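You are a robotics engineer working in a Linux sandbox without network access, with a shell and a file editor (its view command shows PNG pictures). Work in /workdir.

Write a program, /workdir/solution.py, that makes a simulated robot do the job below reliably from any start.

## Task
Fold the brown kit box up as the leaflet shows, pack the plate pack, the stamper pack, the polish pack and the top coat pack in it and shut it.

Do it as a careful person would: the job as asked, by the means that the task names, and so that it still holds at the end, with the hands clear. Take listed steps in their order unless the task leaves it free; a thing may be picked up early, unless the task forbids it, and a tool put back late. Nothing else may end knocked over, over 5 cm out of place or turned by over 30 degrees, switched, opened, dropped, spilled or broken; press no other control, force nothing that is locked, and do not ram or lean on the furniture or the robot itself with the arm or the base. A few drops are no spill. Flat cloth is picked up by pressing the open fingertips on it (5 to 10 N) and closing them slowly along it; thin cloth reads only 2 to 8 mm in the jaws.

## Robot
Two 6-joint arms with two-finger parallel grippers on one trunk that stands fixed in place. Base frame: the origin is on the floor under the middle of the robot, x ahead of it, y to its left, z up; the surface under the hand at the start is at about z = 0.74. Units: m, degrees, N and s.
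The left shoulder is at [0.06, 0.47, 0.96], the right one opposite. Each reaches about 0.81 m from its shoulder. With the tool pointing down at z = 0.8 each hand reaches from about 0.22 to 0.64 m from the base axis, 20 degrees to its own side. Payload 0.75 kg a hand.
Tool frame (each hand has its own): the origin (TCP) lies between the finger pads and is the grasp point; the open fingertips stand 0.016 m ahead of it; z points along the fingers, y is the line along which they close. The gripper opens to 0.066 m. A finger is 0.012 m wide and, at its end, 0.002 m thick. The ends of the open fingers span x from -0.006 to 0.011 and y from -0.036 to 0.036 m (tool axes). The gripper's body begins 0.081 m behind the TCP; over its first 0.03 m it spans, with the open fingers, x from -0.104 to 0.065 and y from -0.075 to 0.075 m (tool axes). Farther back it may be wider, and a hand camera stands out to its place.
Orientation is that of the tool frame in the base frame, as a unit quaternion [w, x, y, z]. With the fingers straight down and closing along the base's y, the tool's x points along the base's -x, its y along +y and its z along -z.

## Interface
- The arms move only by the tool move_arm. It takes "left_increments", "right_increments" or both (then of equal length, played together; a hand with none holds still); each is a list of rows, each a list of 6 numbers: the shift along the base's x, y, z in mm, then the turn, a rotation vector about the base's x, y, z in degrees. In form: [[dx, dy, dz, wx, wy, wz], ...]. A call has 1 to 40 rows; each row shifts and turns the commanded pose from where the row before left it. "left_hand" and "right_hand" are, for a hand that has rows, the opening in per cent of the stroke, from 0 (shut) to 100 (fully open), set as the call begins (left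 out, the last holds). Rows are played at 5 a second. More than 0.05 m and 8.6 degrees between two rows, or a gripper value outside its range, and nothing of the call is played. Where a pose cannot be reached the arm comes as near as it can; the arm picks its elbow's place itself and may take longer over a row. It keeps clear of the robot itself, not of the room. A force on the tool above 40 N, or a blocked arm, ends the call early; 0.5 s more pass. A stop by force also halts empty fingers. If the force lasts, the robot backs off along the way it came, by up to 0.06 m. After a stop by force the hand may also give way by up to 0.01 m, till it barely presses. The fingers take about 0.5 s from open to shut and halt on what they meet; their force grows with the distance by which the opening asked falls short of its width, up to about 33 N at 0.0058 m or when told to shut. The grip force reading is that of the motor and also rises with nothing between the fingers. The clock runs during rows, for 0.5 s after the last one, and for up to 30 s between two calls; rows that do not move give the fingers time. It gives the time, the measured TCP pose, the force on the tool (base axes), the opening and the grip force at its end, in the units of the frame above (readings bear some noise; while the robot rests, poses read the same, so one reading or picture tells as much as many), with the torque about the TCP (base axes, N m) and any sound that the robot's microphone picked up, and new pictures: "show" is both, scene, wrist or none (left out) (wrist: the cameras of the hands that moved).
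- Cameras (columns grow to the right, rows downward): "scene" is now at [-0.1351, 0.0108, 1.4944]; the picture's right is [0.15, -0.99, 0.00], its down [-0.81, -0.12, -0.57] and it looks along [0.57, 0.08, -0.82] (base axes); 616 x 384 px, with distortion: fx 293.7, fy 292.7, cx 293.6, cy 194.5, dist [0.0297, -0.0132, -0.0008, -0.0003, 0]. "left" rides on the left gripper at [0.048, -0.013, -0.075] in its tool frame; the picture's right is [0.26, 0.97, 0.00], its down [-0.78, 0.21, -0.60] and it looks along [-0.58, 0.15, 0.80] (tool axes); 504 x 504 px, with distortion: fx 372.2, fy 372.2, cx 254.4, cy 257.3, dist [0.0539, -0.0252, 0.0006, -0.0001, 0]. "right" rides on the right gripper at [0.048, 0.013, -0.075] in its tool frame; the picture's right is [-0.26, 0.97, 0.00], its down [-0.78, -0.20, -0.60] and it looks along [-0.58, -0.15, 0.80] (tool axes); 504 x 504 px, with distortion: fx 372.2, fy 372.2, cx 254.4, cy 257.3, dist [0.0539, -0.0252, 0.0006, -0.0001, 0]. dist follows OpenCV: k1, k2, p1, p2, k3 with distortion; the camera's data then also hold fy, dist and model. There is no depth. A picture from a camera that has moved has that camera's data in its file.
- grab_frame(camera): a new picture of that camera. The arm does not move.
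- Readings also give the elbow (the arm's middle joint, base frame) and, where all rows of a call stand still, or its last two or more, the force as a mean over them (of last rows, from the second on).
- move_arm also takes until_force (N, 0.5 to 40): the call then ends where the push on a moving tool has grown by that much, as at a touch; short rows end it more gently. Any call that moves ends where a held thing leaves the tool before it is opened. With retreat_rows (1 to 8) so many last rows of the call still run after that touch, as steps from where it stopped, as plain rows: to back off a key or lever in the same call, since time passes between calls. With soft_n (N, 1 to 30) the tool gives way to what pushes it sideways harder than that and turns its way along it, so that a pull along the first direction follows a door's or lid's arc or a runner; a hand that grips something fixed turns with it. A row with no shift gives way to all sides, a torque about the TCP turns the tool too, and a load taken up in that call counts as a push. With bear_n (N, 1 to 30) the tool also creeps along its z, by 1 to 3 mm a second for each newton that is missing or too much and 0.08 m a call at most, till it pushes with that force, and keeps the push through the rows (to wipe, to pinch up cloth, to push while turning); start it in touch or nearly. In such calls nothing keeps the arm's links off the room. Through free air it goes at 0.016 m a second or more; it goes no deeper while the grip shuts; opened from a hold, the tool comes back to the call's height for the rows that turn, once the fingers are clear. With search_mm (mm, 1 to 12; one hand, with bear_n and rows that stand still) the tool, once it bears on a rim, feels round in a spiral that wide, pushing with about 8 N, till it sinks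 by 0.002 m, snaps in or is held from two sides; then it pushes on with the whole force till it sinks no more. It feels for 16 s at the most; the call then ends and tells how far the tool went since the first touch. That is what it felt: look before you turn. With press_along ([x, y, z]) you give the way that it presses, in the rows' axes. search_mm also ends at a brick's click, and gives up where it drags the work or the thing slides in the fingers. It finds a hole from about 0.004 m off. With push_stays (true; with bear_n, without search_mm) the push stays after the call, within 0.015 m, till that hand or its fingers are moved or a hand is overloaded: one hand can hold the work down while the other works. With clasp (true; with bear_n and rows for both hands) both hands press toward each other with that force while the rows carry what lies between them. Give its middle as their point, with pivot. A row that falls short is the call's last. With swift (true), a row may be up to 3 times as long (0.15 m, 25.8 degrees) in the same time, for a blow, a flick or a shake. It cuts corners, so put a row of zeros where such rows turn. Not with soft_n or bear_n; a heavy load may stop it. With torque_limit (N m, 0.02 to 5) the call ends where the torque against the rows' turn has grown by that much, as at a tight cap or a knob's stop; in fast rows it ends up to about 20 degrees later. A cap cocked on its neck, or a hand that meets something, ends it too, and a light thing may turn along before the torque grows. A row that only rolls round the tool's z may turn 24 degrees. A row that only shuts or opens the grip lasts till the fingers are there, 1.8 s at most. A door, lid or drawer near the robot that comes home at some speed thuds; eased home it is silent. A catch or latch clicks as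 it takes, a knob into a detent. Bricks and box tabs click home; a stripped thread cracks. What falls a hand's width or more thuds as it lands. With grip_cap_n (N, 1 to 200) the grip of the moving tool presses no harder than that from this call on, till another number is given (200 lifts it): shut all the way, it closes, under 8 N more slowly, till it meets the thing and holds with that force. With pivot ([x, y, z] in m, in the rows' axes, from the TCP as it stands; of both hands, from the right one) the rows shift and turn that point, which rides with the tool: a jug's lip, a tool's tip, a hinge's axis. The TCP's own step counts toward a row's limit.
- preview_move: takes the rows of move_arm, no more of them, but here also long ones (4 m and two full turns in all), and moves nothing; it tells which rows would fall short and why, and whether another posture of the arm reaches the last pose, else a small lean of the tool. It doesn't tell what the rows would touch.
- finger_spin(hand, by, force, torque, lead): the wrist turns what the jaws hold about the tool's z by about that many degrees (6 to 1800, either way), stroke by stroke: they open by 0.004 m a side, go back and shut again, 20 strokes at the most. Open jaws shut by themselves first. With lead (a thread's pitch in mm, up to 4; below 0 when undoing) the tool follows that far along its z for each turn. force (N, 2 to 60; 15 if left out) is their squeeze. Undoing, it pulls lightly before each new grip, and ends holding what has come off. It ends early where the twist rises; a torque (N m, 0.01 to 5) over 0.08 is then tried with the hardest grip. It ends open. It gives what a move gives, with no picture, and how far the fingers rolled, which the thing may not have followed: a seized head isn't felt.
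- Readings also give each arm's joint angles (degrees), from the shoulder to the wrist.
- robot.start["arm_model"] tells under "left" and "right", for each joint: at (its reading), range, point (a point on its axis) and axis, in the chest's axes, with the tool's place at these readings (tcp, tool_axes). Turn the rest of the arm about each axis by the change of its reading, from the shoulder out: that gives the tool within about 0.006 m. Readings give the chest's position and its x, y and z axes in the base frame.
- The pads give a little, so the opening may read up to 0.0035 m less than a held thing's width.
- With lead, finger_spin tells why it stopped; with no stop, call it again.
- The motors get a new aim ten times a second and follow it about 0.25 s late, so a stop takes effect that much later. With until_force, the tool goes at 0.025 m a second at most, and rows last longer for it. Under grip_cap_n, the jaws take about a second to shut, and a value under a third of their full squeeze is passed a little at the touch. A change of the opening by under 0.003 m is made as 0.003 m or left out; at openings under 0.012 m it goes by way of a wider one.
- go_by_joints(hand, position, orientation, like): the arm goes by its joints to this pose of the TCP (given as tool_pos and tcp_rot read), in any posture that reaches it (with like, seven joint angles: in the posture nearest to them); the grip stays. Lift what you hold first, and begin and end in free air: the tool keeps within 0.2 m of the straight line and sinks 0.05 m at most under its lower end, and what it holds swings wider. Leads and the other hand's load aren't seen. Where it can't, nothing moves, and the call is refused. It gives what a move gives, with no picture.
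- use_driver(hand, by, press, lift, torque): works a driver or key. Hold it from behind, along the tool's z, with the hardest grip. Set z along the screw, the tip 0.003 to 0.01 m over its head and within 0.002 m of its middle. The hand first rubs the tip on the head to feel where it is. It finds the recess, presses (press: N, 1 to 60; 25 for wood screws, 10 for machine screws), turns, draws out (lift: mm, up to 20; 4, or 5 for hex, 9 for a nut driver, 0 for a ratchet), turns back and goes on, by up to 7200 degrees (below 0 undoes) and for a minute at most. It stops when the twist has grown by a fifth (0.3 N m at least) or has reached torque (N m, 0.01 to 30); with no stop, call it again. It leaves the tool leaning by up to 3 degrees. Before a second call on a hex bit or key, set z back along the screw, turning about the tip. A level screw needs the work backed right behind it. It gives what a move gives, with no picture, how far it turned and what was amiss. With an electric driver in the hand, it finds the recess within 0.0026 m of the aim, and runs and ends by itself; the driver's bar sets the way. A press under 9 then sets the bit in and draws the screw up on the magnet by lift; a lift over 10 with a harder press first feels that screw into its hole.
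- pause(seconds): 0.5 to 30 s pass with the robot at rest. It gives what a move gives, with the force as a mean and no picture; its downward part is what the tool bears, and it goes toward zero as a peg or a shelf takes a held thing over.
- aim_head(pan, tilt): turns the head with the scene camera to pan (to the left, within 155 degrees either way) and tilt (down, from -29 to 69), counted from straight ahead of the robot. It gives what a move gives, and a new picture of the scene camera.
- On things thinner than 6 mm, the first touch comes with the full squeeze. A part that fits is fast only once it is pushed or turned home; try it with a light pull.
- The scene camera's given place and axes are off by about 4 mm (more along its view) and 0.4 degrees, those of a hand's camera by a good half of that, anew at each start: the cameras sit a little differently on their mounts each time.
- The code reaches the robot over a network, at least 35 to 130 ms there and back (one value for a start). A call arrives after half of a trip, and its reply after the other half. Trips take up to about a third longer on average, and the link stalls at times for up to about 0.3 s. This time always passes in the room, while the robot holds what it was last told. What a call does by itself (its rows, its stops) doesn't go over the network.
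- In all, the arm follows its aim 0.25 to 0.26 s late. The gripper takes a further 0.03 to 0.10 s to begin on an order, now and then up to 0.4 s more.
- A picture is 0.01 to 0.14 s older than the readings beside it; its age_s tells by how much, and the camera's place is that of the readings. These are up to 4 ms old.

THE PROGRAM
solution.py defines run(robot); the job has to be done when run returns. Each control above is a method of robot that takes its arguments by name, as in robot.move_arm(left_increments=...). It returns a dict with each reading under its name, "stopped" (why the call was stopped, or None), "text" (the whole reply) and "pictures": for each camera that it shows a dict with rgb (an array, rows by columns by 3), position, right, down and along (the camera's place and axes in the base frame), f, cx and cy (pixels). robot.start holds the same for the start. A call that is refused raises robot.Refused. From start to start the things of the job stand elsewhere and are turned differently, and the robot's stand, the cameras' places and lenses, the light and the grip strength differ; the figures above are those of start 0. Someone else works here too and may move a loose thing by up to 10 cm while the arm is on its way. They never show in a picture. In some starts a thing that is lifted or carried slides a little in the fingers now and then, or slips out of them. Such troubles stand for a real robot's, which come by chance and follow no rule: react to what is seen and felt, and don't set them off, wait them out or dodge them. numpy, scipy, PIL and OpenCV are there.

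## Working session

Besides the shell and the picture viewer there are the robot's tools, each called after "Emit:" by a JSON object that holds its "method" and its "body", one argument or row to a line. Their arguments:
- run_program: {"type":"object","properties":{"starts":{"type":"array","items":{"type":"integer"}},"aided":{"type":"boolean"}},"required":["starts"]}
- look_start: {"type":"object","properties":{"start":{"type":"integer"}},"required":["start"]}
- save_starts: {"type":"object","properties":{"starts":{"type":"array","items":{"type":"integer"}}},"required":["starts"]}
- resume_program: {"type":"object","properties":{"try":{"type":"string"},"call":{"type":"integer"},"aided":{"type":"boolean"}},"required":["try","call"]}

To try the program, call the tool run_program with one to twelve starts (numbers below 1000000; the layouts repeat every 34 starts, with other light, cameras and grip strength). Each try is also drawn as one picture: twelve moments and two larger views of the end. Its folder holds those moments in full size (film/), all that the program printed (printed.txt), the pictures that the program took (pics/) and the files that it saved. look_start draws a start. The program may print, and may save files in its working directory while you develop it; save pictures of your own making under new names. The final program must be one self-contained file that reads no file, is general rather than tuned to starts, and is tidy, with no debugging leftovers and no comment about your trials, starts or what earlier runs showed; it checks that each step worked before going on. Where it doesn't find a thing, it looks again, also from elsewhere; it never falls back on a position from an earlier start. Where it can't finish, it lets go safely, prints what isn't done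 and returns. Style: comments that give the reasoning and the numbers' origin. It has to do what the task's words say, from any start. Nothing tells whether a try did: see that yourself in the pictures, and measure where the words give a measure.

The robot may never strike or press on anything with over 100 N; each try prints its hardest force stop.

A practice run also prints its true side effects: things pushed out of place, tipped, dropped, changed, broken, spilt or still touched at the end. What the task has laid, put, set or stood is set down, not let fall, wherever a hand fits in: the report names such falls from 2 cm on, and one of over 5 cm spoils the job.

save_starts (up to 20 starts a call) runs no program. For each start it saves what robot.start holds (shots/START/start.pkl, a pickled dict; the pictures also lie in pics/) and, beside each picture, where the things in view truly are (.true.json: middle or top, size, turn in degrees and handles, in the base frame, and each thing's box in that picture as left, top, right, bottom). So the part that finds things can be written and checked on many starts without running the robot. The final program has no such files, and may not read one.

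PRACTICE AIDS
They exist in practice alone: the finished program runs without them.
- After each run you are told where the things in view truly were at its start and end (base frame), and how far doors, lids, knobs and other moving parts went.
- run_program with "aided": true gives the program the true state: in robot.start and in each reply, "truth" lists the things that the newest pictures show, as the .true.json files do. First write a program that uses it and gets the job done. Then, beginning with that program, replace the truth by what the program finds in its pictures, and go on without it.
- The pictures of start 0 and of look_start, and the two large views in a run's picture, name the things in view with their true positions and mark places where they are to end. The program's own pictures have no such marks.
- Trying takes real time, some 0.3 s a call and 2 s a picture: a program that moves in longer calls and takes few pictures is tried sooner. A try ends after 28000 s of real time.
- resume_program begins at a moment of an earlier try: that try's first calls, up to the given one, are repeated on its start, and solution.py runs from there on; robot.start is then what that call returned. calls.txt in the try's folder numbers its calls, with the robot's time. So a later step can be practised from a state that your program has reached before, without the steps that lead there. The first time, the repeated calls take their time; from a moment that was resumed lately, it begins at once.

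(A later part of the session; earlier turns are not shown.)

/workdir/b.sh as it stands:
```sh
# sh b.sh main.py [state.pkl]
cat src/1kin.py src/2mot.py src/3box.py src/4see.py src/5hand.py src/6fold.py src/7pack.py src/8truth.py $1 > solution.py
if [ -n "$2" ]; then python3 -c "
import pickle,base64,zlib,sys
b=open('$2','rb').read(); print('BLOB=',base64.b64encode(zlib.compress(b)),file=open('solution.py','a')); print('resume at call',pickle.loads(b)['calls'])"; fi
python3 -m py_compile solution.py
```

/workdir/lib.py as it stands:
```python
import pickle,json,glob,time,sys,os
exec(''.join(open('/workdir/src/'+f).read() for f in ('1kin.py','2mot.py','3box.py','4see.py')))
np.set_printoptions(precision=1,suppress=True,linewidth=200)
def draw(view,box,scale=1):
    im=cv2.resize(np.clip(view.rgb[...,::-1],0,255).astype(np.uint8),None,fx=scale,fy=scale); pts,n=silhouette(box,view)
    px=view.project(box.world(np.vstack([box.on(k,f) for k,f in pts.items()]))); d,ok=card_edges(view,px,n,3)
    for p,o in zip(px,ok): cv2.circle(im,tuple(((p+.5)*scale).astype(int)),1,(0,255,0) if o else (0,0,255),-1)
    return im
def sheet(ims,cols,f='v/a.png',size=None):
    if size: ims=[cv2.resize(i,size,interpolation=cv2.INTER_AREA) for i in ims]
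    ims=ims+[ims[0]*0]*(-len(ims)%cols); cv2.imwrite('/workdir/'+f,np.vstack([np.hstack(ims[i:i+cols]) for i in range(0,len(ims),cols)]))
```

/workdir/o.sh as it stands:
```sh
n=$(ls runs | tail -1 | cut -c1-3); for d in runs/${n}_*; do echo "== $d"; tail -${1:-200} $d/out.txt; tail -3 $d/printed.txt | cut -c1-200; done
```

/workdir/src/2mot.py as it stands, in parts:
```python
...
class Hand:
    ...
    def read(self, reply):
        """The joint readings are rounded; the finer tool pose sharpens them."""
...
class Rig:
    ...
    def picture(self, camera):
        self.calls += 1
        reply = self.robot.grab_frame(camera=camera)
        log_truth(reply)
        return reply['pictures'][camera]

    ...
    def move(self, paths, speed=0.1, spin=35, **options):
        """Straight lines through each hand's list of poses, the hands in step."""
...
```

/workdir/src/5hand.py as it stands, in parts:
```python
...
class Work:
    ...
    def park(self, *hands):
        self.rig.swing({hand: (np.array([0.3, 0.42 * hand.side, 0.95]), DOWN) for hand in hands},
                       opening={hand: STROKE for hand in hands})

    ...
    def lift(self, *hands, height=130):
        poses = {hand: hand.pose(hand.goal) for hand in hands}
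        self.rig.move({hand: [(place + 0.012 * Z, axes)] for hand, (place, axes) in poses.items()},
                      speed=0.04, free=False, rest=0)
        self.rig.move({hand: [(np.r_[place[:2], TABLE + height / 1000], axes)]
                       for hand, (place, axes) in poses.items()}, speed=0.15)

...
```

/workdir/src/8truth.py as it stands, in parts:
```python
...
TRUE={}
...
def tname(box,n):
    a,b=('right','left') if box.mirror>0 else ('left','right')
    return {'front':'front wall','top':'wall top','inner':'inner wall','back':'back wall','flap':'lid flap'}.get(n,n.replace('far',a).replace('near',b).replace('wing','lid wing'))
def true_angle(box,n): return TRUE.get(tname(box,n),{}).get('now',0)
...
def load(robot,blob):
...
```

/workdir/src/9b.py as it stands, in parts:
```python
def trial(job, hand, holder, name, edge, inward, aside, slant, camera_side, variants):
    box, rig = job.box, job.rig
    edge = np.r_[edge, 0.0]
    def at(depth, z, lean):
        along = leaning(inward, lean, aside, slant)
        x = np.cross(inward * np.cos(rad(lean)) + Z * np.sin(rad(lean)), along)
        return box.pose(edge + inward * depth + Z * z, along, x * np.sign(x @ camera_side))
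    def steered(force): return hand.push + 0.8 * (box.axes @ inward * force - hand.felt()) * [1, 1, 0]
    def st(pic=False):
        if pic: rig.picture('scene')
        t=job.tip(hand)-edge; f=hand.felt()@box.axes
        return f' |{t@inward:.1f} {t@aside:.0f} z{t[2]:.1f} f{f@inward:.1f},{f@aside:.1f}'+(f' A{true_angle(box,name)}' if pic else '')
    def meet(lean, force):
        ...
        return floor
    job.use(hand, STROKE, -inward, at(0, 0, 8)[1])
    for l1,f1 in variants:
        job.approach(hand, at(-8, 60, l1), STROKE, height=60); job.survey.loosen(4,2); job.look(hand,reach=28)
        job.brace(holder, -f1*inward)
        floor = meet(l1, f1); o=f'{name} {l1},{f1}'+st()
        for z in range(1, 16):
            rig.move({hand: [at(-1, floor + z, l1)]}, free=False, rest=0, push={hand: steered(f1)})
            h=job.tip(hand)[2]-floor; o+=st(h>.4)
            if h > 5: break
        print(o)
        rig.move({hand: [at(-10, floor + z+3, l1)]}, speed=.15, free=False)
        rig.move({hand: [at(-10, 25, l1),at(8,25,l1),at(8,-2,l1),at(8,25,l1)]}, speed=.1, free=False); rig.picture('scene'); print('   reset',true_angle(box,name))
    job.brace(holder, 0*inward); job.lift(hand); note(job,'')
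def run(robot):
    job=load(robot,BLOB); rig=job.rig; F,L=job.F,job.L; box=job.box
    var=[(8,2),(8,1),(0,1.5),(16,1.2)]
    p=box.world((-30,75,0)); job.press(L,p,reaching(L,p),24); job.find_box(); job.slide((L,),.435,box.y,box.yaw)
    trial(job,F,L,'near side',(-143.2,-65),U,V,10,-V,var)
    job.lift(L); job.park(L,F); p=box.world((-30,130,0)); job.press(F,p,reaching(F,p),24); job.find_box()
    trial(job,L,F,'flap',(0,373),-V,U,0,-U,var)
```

```bash
cd /workdir && sh o.sh
```

```text
== runs/028_start15
    landed right 3.8
43 69s found 0.75  | 417 102 -2.7 / 404 95 -3
46 73s found 0.75  | 428 101 -2.5 / 416 95 -3
near side 8,2 |-3.7 0 z0.5 f2.1,0.3 |-0.4 2 z1.5 f0.9,-1.7 A0.2 |-0.3 2 z2.5 f1.4,-0.9 A0.0 |8.9 7 z8.2 f-0.7,-1.8 A0.0
   reset 0.0
near side 8,1 |-2.3 0 z0.9 f1.0,0.0 |-0.5 -1 z1.8 f0.8,-0.2 A0.0 |-0.5 -1 z3.0 f1.3,0.4 A0.0 |-0.1 -2 z4.2 f1.2,0.4 A0.0 |0.3 -1 z4.8 f0.7,-0.4 A0.0 |0.7 -2 z6.6 f1.2,0.5 A0.0
   reset 0.0
    landed left 2.7
near side 0,1.5 |5.2 -1 z2.2 f1.4,0.2 |9.4 -3 z4.2 f0.2,-0.4 A0.0 |11.9 -4 z6.1 f0.6,-0.1 A0.0 |13.5 -6 z6.1 f0.8,0.1 A0.0 |15.6 -7 z6.8 f0.8,-0.0 A0.0 |17.8 -7 z7.5 f0.8,-0.0 A0.0
   reset 0.0
near side 16,1.2 |0.4 0 z0.7 f1.3,0.1 |0.3 -1 z1.0 f0.2,-2.4 A0.1 |0.7 -1 z2.8 f0.9,-0.1 A0.1 |1.8 -1 z4.1 f0.8,-0.5 A0.1 |2.0 -1 z4.9 f0.3,-0.7 A0.1 |3.4 1 z6.8 f2.8,0.1 A0.1
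   reset 0.1
143 154s   | 428 100 -2.3 / 417 96 -3
    landed left 3.4
153 170s found 0.72  | 427 104 -0.7 / 415 97 -1
flap 8,2 |-0.7 -1 z-0.5 f1.9,0.2 |-0.6 -1 z0.3 f2.2,0.9 A-0.0 |-0.6 -1 z0.5 f2.0,0.1 A-0.0 |-0.4 -1 z0.8 f1.8,-0.3 A-0.0 |-0.3 -1 z2.1 f1.9,-0.1 A-0.0 |-0.2 -1 z3.4 f2.0,-0.1 A-0.0 |-0.3 -1 z4.1 f2.1,0.2 A-0.0 |0.0 -1 z4.6 f1.7,-0.3 A-0.0 |0.3 -1 z5.1 f1.7,-0.2 A-0.0
   reset -0.0
flap 8,1 |-1.0 -0 z-0.4 f1.1,0.3 |-1.1 -1 z-0.1 f1.3,0.6 |-1.0 -1 z0.3 f0.9,0.0 A-0.0 |-0.9 -1 z1.4 f0.9,-0.0 A-0.0 |-0.6 -1 z2.3 f1.1,0.2 A-0.0 |-0.8 -1 z3.6 f1.1,0.0 A-0.0 |-0.6 -1 z4.9 f1.0,0.1 A-0.0
   reset -0.0
flap 0,1.5 |18.8 -5 z1.4 f0.6,0.2 |23.4 -6 z4.1 f0.6,-0.4 A0.0 |26.3 -8 z5.1 f0.8,0.2 A0.0 |29.1 -9 z6.0 f0.9,0.1 A0.0 |32.9 -10 z7.6 f0.3,-0.7 A0.0
   reset 0.0
flap 16,1.2 |-1.2 1 z-0.4 f1.3,0.1 |-1.2 -0 z0.5 f1.4,1.0 A-0.0 |-1.2 -1 z0.9 f1.3,0.5 A-0.0 |2.7 -2 z3.4 f0.3,-0.1 A-0.0 |3.7 -4 z3.6 f1.1,0.7 A-0.0 |6.1 -4 z4.9 f0.5,-0.1 A-0.0
   reset -0.0
253 249s   | 423 106 -0.7 / 413 99 -1
```

```bash
cd /workdir && python3 - <<'EOF'
s=open('src/9b.py').read()
s=s.replace("if pic: rig.picture('scene')","if pic: pics.append(rig.picture(hand.name)['rgb']); rig.picture('scene')")
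s=s.replace("(f' A{true_angle(box,name)}' if pic else '')","(f' A{true_angle(box,name)} {tname(box,name) in TRUE[\"seen\"]} {TRUE[tname(box,name)][\"centre\"][2]} t{TRUE[\"brown kit box\"][\"tilt\"]} {TRUE[\"brown kit box\"][\"foot_top_z\"]}\\n' if pic else '')")
s=s.replace("def trial(","pics=[]\ndef trial(").replace("var=[(8,2),(8,1),(0,1.5),(16,1.2)]","var=[(8,1)]").replace("o+=st(h>.4)","o+=st(True)")
s=s[:s.index("    job.lift(L); job.park(L,F)")]+"    pickle.dump(pics,open('pics.pkl','wb'))\n"
s=s.replace("        rig.move({hand: [at(-10, floor + z+3","        return\n        rig.move({hand: [at(-10, floor + z+3")
open('src/9d.py','w').write(s)
EOF
sh b.sh src/9d.py runs/023_start15/dragged.pkl
```

```text
resume at call 36
```

Emit:
{"method": "resume_program", "body": {
  "try": "runs/023_start15",
  "call": 36,
  "aided": true
}}

```text
start 15: the program ran to its end; ended at 96 s after 46 calls; force stops 0; side effects: kit box is still touched; picture: runs/029_start15/film.png
truly, at the start (base frame, m): brown kit box middle [0.408, 0.076, 0.741], turned 167.0 degrees; plate pack middle [0.306, -0.399, 0.749], turned 59.0 degrees; brown kit box inside top [0.408, 0.075, 0.742], turned 167.0 degrees; stamper pack middle [0.585, -0.385, 0.753], turned 132.0 degrees; polish pack middle [0.364, 0.331, 0.753], turned -15.0 degrees; top coat pack middle [0.498, 0.377, 0.753], turned 152.0 degrees; brown kit box right side middle [0.294, 0.102, 0.741], turned to 0.0 degrees (shut 90.0, open 0.0); brown kit box right front ear middle [0.322, 0.221, 0.741], turned to -0.0 degrees (shut 90.0, open 0.0); brown kit box front wall middle [0.436, 0.194, 0.741], turned to -0.0 degrees (shut 90.0, open 0.0); brown kit box wall top middle [0.442, 0.222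, 0.741], turned to -0.0 degrees (shut 90.0, open 0.0); brown kit box right back ear middle [0.268, -0.015, 0.741], turned to 0.0 degrees (shut 90.0, open 0.0); brown kit box inner wall middle [0.448, 0.249, 0.741], turned to -0.0 degrees (shut 90.0, open 0.0); brown kit box right lid wing middle [0.249, -0.135, 0.741], turned to 0.0 degrees (shut 90.0, open 0.0); brown kit box back wall middle [0.381, -0.041, 0.741], turned to -0.0 degrees (shut 90.0, open 0.0); brown kit box lid middle [0.355, -0.155, 0.741], turned to 0.0 degrees (shut 90.0, open 0.0); brown kit box left side middle [0.523, 0.05, 0.741], turned to 0.0 degrees (shut 90.0, open 0.0)
truly, at the end (base frame, m): brown kit box middle [0.417, 0.094, 0.741], turned 177.0 degrees; plate pack middle [0.306, -0.399, 0.749], turned 59.0 degrees; brown kit box inside top [0.417, 0.093, 0.742], turned 177.0 degrees; stamper pack middle [0.585, -0.385, 0.753], turned 132.0 degrees; polish pack middle [0.364, 0.331, 0.753], turned -15.0 degrees; top coat pack middle [0.498, 0.377, 0.753], turned 152.0 degrees; brown kit box back wall middle [0.412, -0.026, 0.741], turned to 0.1 degrees (shut 90.0, open 0.0); brown kit box right front ear middle [0.306, 0.221, 0.741], turned to -0.0 degrees (shut 90.0, open 0.0); brown kit box right side middle [0.3, 0.1, 0.741], turned to 0.1 degrees (shut 90.0, open 0.0); brown kit box right back ear middle [0.295, -0.02, 0.741], turned to 0.3 degrees (shut 90.0, open 0.0); brown kit box front wall middle [0.423, 0.215, 0.741], turned to 0.2 degrees (shut 90.0, open 0.0); brown kit box left back ear middle [0.528, -0.031, 0.741], turned to 0.1 degrees (shut 90.0, open 0.0); brown kit box inner wall middle [0.426, 0.271, 0.741], turned to -0.0 degrees (shut 90.0, open 0.0); brown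 kit box lid middle [0.406, -0.143, 0.741], turned to -0.1 degrees (shut 90.0, open 0.0); brown kit box left side middle [0.534, 0.089, 0.741], turned to 0.1 degrees (shut 90.0, open 0.0); brown kit box right lid wing middle [0.298, -0.142, 0.741], turned to 0.1 degrees (shut 90.0, open 0.0)
truly, parts that move: brown kit box right side turns from 90 (shut) to 0 (open) degrees: 0 at the start, 0 to 0.1 on the way, 0.1 at the end; brown kit box right front ear turns from 90 (shut) to 0 (open) degrees: -0 at the start, -0 to -0 on the way, -0 at the end; brown kit box front wall turns from 90 (shut) to 0 (open) degrees: -0 at the start, -0 to 0.2 on the way, 0.2 at the end; brown kit box wall top turns from 90 (shut) to 0 (open) degrees: -0 at the start, -0 to 0.2 on the way, 0.1 at the end; brown kit box right back ear turns from 90 (shut) to 0 (open) degrees: 0 at the start, 0 to 0.3 on the way, 0.3 at the end; brown kit box inner wall turns from 90 (shut) to 0 (open) degrees: -0 at the start, -0 to -0 on the way, -0 at the end; brown kit box right lid wing turns from 90 (shut) to 0 (open) degrees: 0 at the start, 0 to 0.1 on the way, 0.1 at the end; brown kit box back wall turns from 90 (shut) to 0 (open) degrees: -0 at the start, -0 to 0.1 on the way, 0.1 at the end
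```

```bash
cd /workdir && sh o.sh; python3 - <<'EOF'
from lib import *
P=pickle.load(open(sorted(glob.glob('runs/*/pics.pkl'))[-1],'rb'))
sheet([cv2.resize(p[40:280,40:240,::-1],None,fx=1.6,fy=1.6) for p in P[:8]],4)
EOF
```

```text
== runs/029_start15
    landed right 3.8
43 69s found 0.75  | 416 100 -2.8 / 404 94 -3
46 73s found 0.75  | 430 101 -2.6 / 417 94 -3
near side 8,1 |-9.7 -2 z0.7 f1.5,0.4 |-8.5 -5 z0.7 f1.0,0.2 A0.1 True 0.741 t0 [0.74, 0.742]
 |-6.9 -5 z0.8 f0.0,-0.8 A0.1 True 0.741 t0 [0.74, 0.742]
 |-6.2 -4 z1.9 f0.3,-0.6 A0.1 True 0.741 t0 [0.74, 0.742]
 |-6.4 -5 z2.1 f1.0,-0.0 A0.1 True 0.741 t0 [0.74, 0.742]
 |-6.1 -5 z3.1 f1.0,0.1 A0.1 True 0.741 t0 [0.74, 0.742]
 |-5.4 -5 z4.4 f1.1,0.5 A0.1 True 0.741 t0 [0.74, 0.742]
 |-5.1 -5 z4.6 f0.8,-0.1 A0.1 True 0.741 t0 [0.74, 0.742]
 |-4.4 -5 z6.7 f0.8,-0.0 A0.1 True 0.741 t0 [0.74, 0.742]
```

View /workdir/v/a.png

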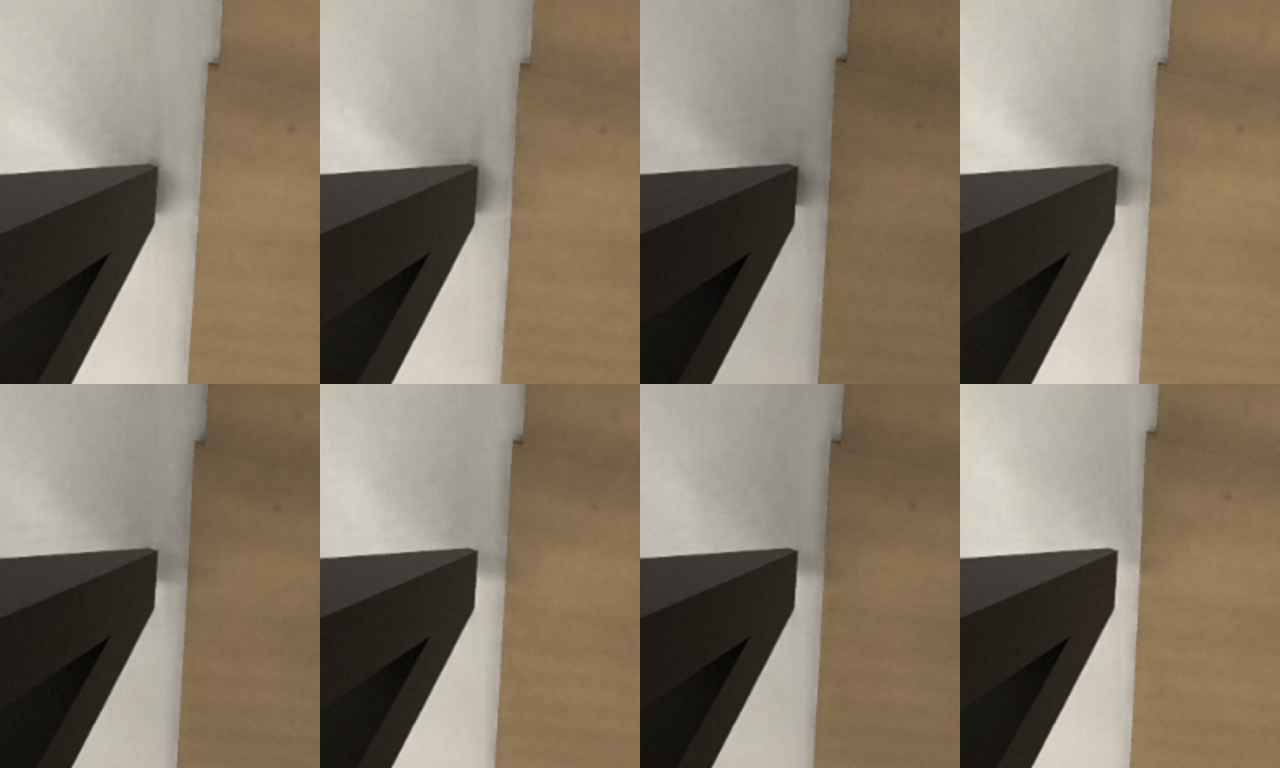

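```bash
cd /workdir; wc -l src/*; cat b.sh o.sh; cat src/1kin.py src/2mot.py
```

```text
   89 src/1kin.py
  176 src/2mot.py
   78 src/3box.py
  274 src/4see.py
  213 src/5hand.py
   21 src/6fold.py
    0 src/7pack.py
   37 src/8truth.py
   12 src/9a.py
   40 src/9b.py
   32 src/9c.py
   41 src/9d.py
   43 src/e1.py
   46 src/e2.py
   52 src/e3.py
   53 src/e4.py
   21 src/e5.py
   32 src/kin0.py
   85 src/mot0.py
   82 src/old8truth.py
   67 src/vis0.py
 1494 total
# sh b.sh main.py [state.pkl]
cat src/1kin.py src/2mot.py src/3box.py src/4see.py src/5hand.py src/6fold.py src/7pack.py src/8truth.py $1 > solution.py
if [ -n "$2" ]; then python3 -c "
import pickle,base64,zlib,sys
b=open('$2','rb').read(); print('BLOB=',base64.b64encode(zlib.compress(b)),file=open('solution.py','a')); print('resume at call',pickle.loads(b)['calls'])"; fi
python3 -m py_compile solution.py
n=$(ls runs | tail -1 | cut -c1-3); for d in runs/${n}_*; do echo "== $d"; tail -${1:-200} $d/out.txt; tail -3 $d/printed.txt | cut -c1-200; done
import copy

import cv2
import numpy as np
from scipy.linalg import block_diag
from scipy.ndimage import map_coordinates
from scipy.spatial import ConvexHull
from scipy.spatial.transform import Rotation

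rad, deg, norm = np.radians, np.degrees, np.linalg.norm
U, V, Z = np.eye(3)
TABLE = 0.74
SIDE = {'left': 1.0, 'right': -1.0}


def turn(vector):
    return Rotation.from_rotvec(vector).as_matrix()


def turn_between(start, end):
    return Rotation.from_matrix(end @ start.T).as_rotvec()


def unit(vector):
    return np.asarray(vector, float) / norm(vector)


def frame(along, camera_side):
    """Tool axes with the fingers along one direction and the camera toward another."""
    z = unit(along)
    x = unit(camera_side - z * (camera_side @ z))
    return np.c_[x, np.cross(z, x), z]


# ---------------------------------------------------------------- arm geometry
# Link lengths and joint ranges are those of robot.start['arm_model'].
UPPER_ARM = np.array([0.05955, 0, 0.3])
FOREARM, WRIST_TO_TCP = 0.3, 0.1998
LINK_TO_TOOL = turn(V * np.pi / 2)
# The joints' ranges less a margin, which also keeps off the stretched elbow
# and the straight wrist, where the robot's own solver would leave our path.
LOWEST, HIGHEST = rad([-170, -100, 24, -170, 10, -172]), rad([170, 68, 175, 170, 124, 172])


def shoulder(side):
    return np.array([0.06, 0.47 * side, 0.96])


def chain(side, q):
    """TCP place and axes, and each joint's place and axis."""
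    waist = turn(Z * -side * q[0])
    upper = waist @ turn(V * q[1])
    fore = upper @ turn(V * (q[2] - np.pi / 2))
    rolled = fore @ turn(U * -side * q[3])
    bent = rolled @ turn(V * q[4])
    top = shoulder(side)
    elbow = top + upper @ UPPER_ARM
    wrist = elbow + fore[:, 0] * FOREARM
    axes = [-side * Z, waist[:, 1], waist[:, 1], -side * fore[:, 0], rolled[:, 1], -side * bent[:, 0]]
    return (wrist + bent[:, 0] * WRIST_TO_TCP, bent @ turn(U * -side * q[5]) @ LINK_TO_TOOL,
            np.array([top, top, elbow, wrist, wrist, wrist]), np.array(axes))


def forward(side, q):
    return chain(side, q)[:2]


def jacobian(side, q, spot=np.zeros(3)):
    """Turn (rows 0-2) and shift (rows 3-5) of a spot on the tool for each joint."""
    place, axes, points, lines = chain(side, q)
    return np.vstack([lines.T, np.cross(lines, place + axes @ spot - points).T])


def inverse(side, place, axes):
    """Joint angles with the elbow up and the wrist bent down; None if out of reach."""
    to_wrist = place - axes[:, 2] * WRIST_TO_TCP - shoulder(side)
    span, upper = norm(to_wrist), norm(UPPER_ARM)
    if not 0.1 < span < upper + FOREARM:
        return None
    crank = np.arctan2(UPPER_ARM[0], UPPER_ARM[2])
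    heading = np.arctan2(to_wrist[1], to_wrist[0])
    lean = (np.arctan2(norm(to_wrist[:2]), to_wrist[2]) - crank
            - np.arccos((upper ** 2 + span ** 2 - FOREARM ** 2) / (2 * upper * span)))
    bend = np.pi + crank - np.arccos((upper ** 2 + FOREARM ** 2 - span ** 2) / (2 * upper * FOREARM))
    rest = (turn(Z * heading) @ turn(V * (lean + bend - np.pi / 2))).T @ axes @ LINK_TO_TOOL.T
    return np.array([-side * heading, lean, bend, -side * np.arctan2(rest[1, 0], -rest[2, 0]),
                     np.arccos(np.clip(rest[0, 0], -1, 1)), -side * np.arctan2(rest[0, 1], rest[0, 2])])


# ---------------------------------------------------------------- motion
# The joints are springs (N m/rad, from torque readings against deflection)
# with a dead band of friction, and they hang below their command.
STIFFNESS = np.array([43, 265, 227, 10.4, 37.1, 10.4])
DEAD_BAND = rad([0.25, 0.6, 0.5, 0.17, 0.15, 0.35])
SAG = rad([0, 1.4, 0.3, 0, 0, 0])
STROKE = 0.066
FINGERTIP = np.array([0.0025, 0, 0.016])
ROW_TIME, ROW_SHIFT, ROW_TURN, ROWS_A_CALL = 0.2, 0.048, rad(8.4), 40


class Stuck(Exception):
    """The job cannot go on."""


class Hand:
    """One arm. Its joints truly stand at their readings plus `offset`."""

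    def __init__(self, name, reply):
        self.name, self.side = name, SIDE[name]
        self.offset = np.zeros(6)
        self.shift = np.zeros(3)        # of the arm's base
        self.mount = np.zeros(3)        # of its camera, in tool axes
        self.sag = SAG.copy()
        self.heading = np.zeros(6)      # which side of its dead band each joint is on
        self.push = np.zeros(3)
        self.spot = FINGERTIP           # the point of the tool that paths are given for
        self.read(reply)
        self.goal = self.q.copy()
        self.order = self.q - self.sag
        # At the start the command stands a centimetre above the tool, straight down.
        self.command = (np.array(reply[name + '_tool_pos']) + 0.01 * Z, frame(-Z, -U))

    def read(self, reply):
        """The joint readings are rounded; the finer tool pose sharpens them."""
        rounded = rad(np.delete(reply[self.name + '_joint angles'], 2))
        axes = Rotation.from_quat(np.roll(reply[self.name + '_tcp_rot'], -1)).as_matrix()
        place, seen = forward(self.side, rounded)
        noise = np.repeat([0.002, 0.0001], 3)
        error = np.r_[turn_between(seen, axes), reply[self.name + '_tool_pos'] - place] / noise
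        slope = jacobian(self.side, rounded) / noise[:, None]
        self.q = rounded + np.linalg.solve(slope.T @ slope + np.eye(6) / 0.0006 ** 2, slope.T @ error)
        self.gap = reply[self.name + '_finger_gap']

    def restart(self):
        """After a call that fell short, the robot's command stands where the arm is."""
        self.goal, self.push = self.q.copy(), np.zeros(3)
        self.order = self.q - self.sag
        self.command = forward(self.side, self.order)

    def pose(self, q=None):
        place, axes = forward(self.side, (self.q if q is None else q) + self.offset)
        return place + self.shift + axes @ self.spot, axes

    def joints_for(self, place, axes):
        q = inverse(self.side, place - self.shift - axes @ self.spot, axes)
        if q is None or np.any(q - self.offset < LOWEST) or np.any(q - self.offset > HIGHEST):
            return None
        return q - self.offset

    def felt(self):
        """Force that the spot exerts, from how far the joints trail their orders.
        Across the fingers the soft wrist tells it to half a newton."""
        doubt = STIFFNESS * DEAD_BAND * [1.5, 1.5, 1.5, 1, 1, 1]
        lever = jacobian(self.side, self.q + self.offset, self.spot)[3:].T
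        torque = STIFFNESS * (self.order + self.sag - self.q)
        return np.linalg.lstsq(lever / doubt[:, None], torque / doubt, rcond=None)[0]

    def command_for(self, q, push):
        """The pose to order so that the joints come to q and the spot exerts `push`."""
        self.heading = np.clip(self.heading + (q - self.goal) / rad(0.08), -1, 1)
        self.goal = q
        load = jacobian(self.side, q + self.offset, self.spot)[3:].T @ push / STIFFNESS
        self.order = q + DEAD_BAND * self.heading - self.sag + load
        return forward(self.side, self.order)


def rows_between(start, end, shift, angle):
    return max(1, int(np.ceil(max(norm(end[0] - start[0]) / shift, norm(turn_between(start[1], end[1])) / angle))))


def between(start, end, share):
    return start[0] + (end[0] - start[0]) * share, turn(turn_between(start[1], end[1]) * share) @ start[1]


class Rig:
    """Both arms, moved along paths of true poses."""

    def __init__(self, robot):
        self.robot = robot
        self.hands = {name: Hand(name, robot.start) for name in SIDE}
        self.calls = 0

    def take(self, reply):
        self.calls += 1
        self.reply = reply
        for hand in self.hands.values():
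            hand.read(reply)
        log_reply(self, reply)
        return reply

    def picture(self, camera):
        self.calls += 1
        reply = self.robot.grab_frame(camera=camera)
        log_truth(reply)
        return reply['pictures'][camera]

    def wait(self, seconds):
        while seconds > 0:
            self.take(self.robot.pause(seconds=float(np.clip(seconds, 0.5, 30))))
            seconds -= 30

    def play(self, tracks, push=None, opening=None, rest=1, free=True, **options):
        """Play one list of joint angles for each hand, all of one length."""
        rows = {hand: [] for hand in tracks}
        before = {hand: (hand.goal, hand.push) for hand in tracks}
        for hand in tracks:
            hand.push = np.array((push or {}).get(hand, np.zeros(3)), float)
        count = len(next(iter(tracks.values())))
        for i in range(count):
            ramp = min(1, (i + 1) / min(count, 3))
            aims = {hand: hand.command_for(track[i], before[hand][1] * (1 - ramp) + hand.push * ramp)
                    for hand, track in tracks.items()}
            parts = max(rows_between(hand.command, aim, ROW_SHIFT, ROW_TURN) for hand, aim in aims.items())
            for hand, aim in aims.items():
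                row = np.r_[(aim[0] - hand.command[0]) * 1000, deg(turn_between(hand.command[1], aim[1]))]
                rows[hand] += [list(row / parts)] * parts
                hand.command = aim
        for hand, gap in (opening or {}).items():
            options[hand.name + '_hand'] = float(np.clip(100 * gap / STROKE, 0, 100))
        rows = {hand.name + '_increments': part + [[0.0] * 6] * rest for hand, part in rows.items()}
        for first in range(0, len(next(iter(rows.values()))), ROWS_A_CALL):
            reply = self.take(self.robot.move_arm(
                **{key: part[first:first + ROWS_A_CALL] for key, part in rows.items()}, **options))
            if reply['stopped'] or 'out of reach' in reply['text']:
                for hand in tracks:
                    hand.restart()
                raise Stuck('the arm fell short: %s' % (reply['stopped'] or 'out of reach'))
        if free:
            for hand in tracks:
                moved = np.abs(hand.goal - before[hand][0]) > rad(0.4)
                hand.sag = hand.sag + 0.6 * moved * (hand.q - hand.goal)

    def move(self, paths, speed=0.1, spin=35, **options):
        """Straight lines through each hand's list of poses, the hands in step."""
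        last = {hand: hand.pose(hand.goal) for hand in paths}
        tracks = {hand: [] for hand in paths}
        for i in range(max(map(len, paths.values()))):
            aims = {hand: path[min(i, len(path) - 1)] for hand, path in paths.items()}
            count = max(rows_between(last[hand], aim, speed * ROW_TIME, rad(spin) * ROW_TIME)
                        for hand, aim in aims.items())
            for hand, aim in aims.items():
                tracks[hand] += [hand.joints_for(*between(last[hand], aim, (k + 1) / count)) for k in range(count)]
                if any(q is None for q in tracks[hand]):
                    raise Stuck('the %s hand cannot reach %s' % (hand.name, aim[0].round(3)))
            last = aims
        self.play(tracks, **options)

    def swing(self, aims, **options):
        """Through free air by the joints, which cannot run into a joint's stop."""
        ends = {hand: hand.joints_for(*aim) for hand, aim in aims.items()}
        for hand, end in ends.items():
            if end is None:
                raise Stuck('the %s hand cannot reach %s' % (hand.name, aims[hand][0].round(3)))
        count = max(max(rows_between(hand.pose(hand.goal), aims[hand], 0.035, rad(7)),
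                        int(np.abs(end - hand.goal).max() / rad(7.5))) for hand, end in ends.items())
        self.play({hand: np.linspace(hand.goal, end, count + 1)[1:] for hand, end in ends.items()}, **options)

    def settle(self, hand, pose, within=0.0015, **options):
        """Go to a pose in free air and take out what the arm trails by."""
        for _ in range(3):
            self.move({hand: [pose]}, **options)
            if norm(hand.pose()[0] - pose[0]) < within:
                break
```

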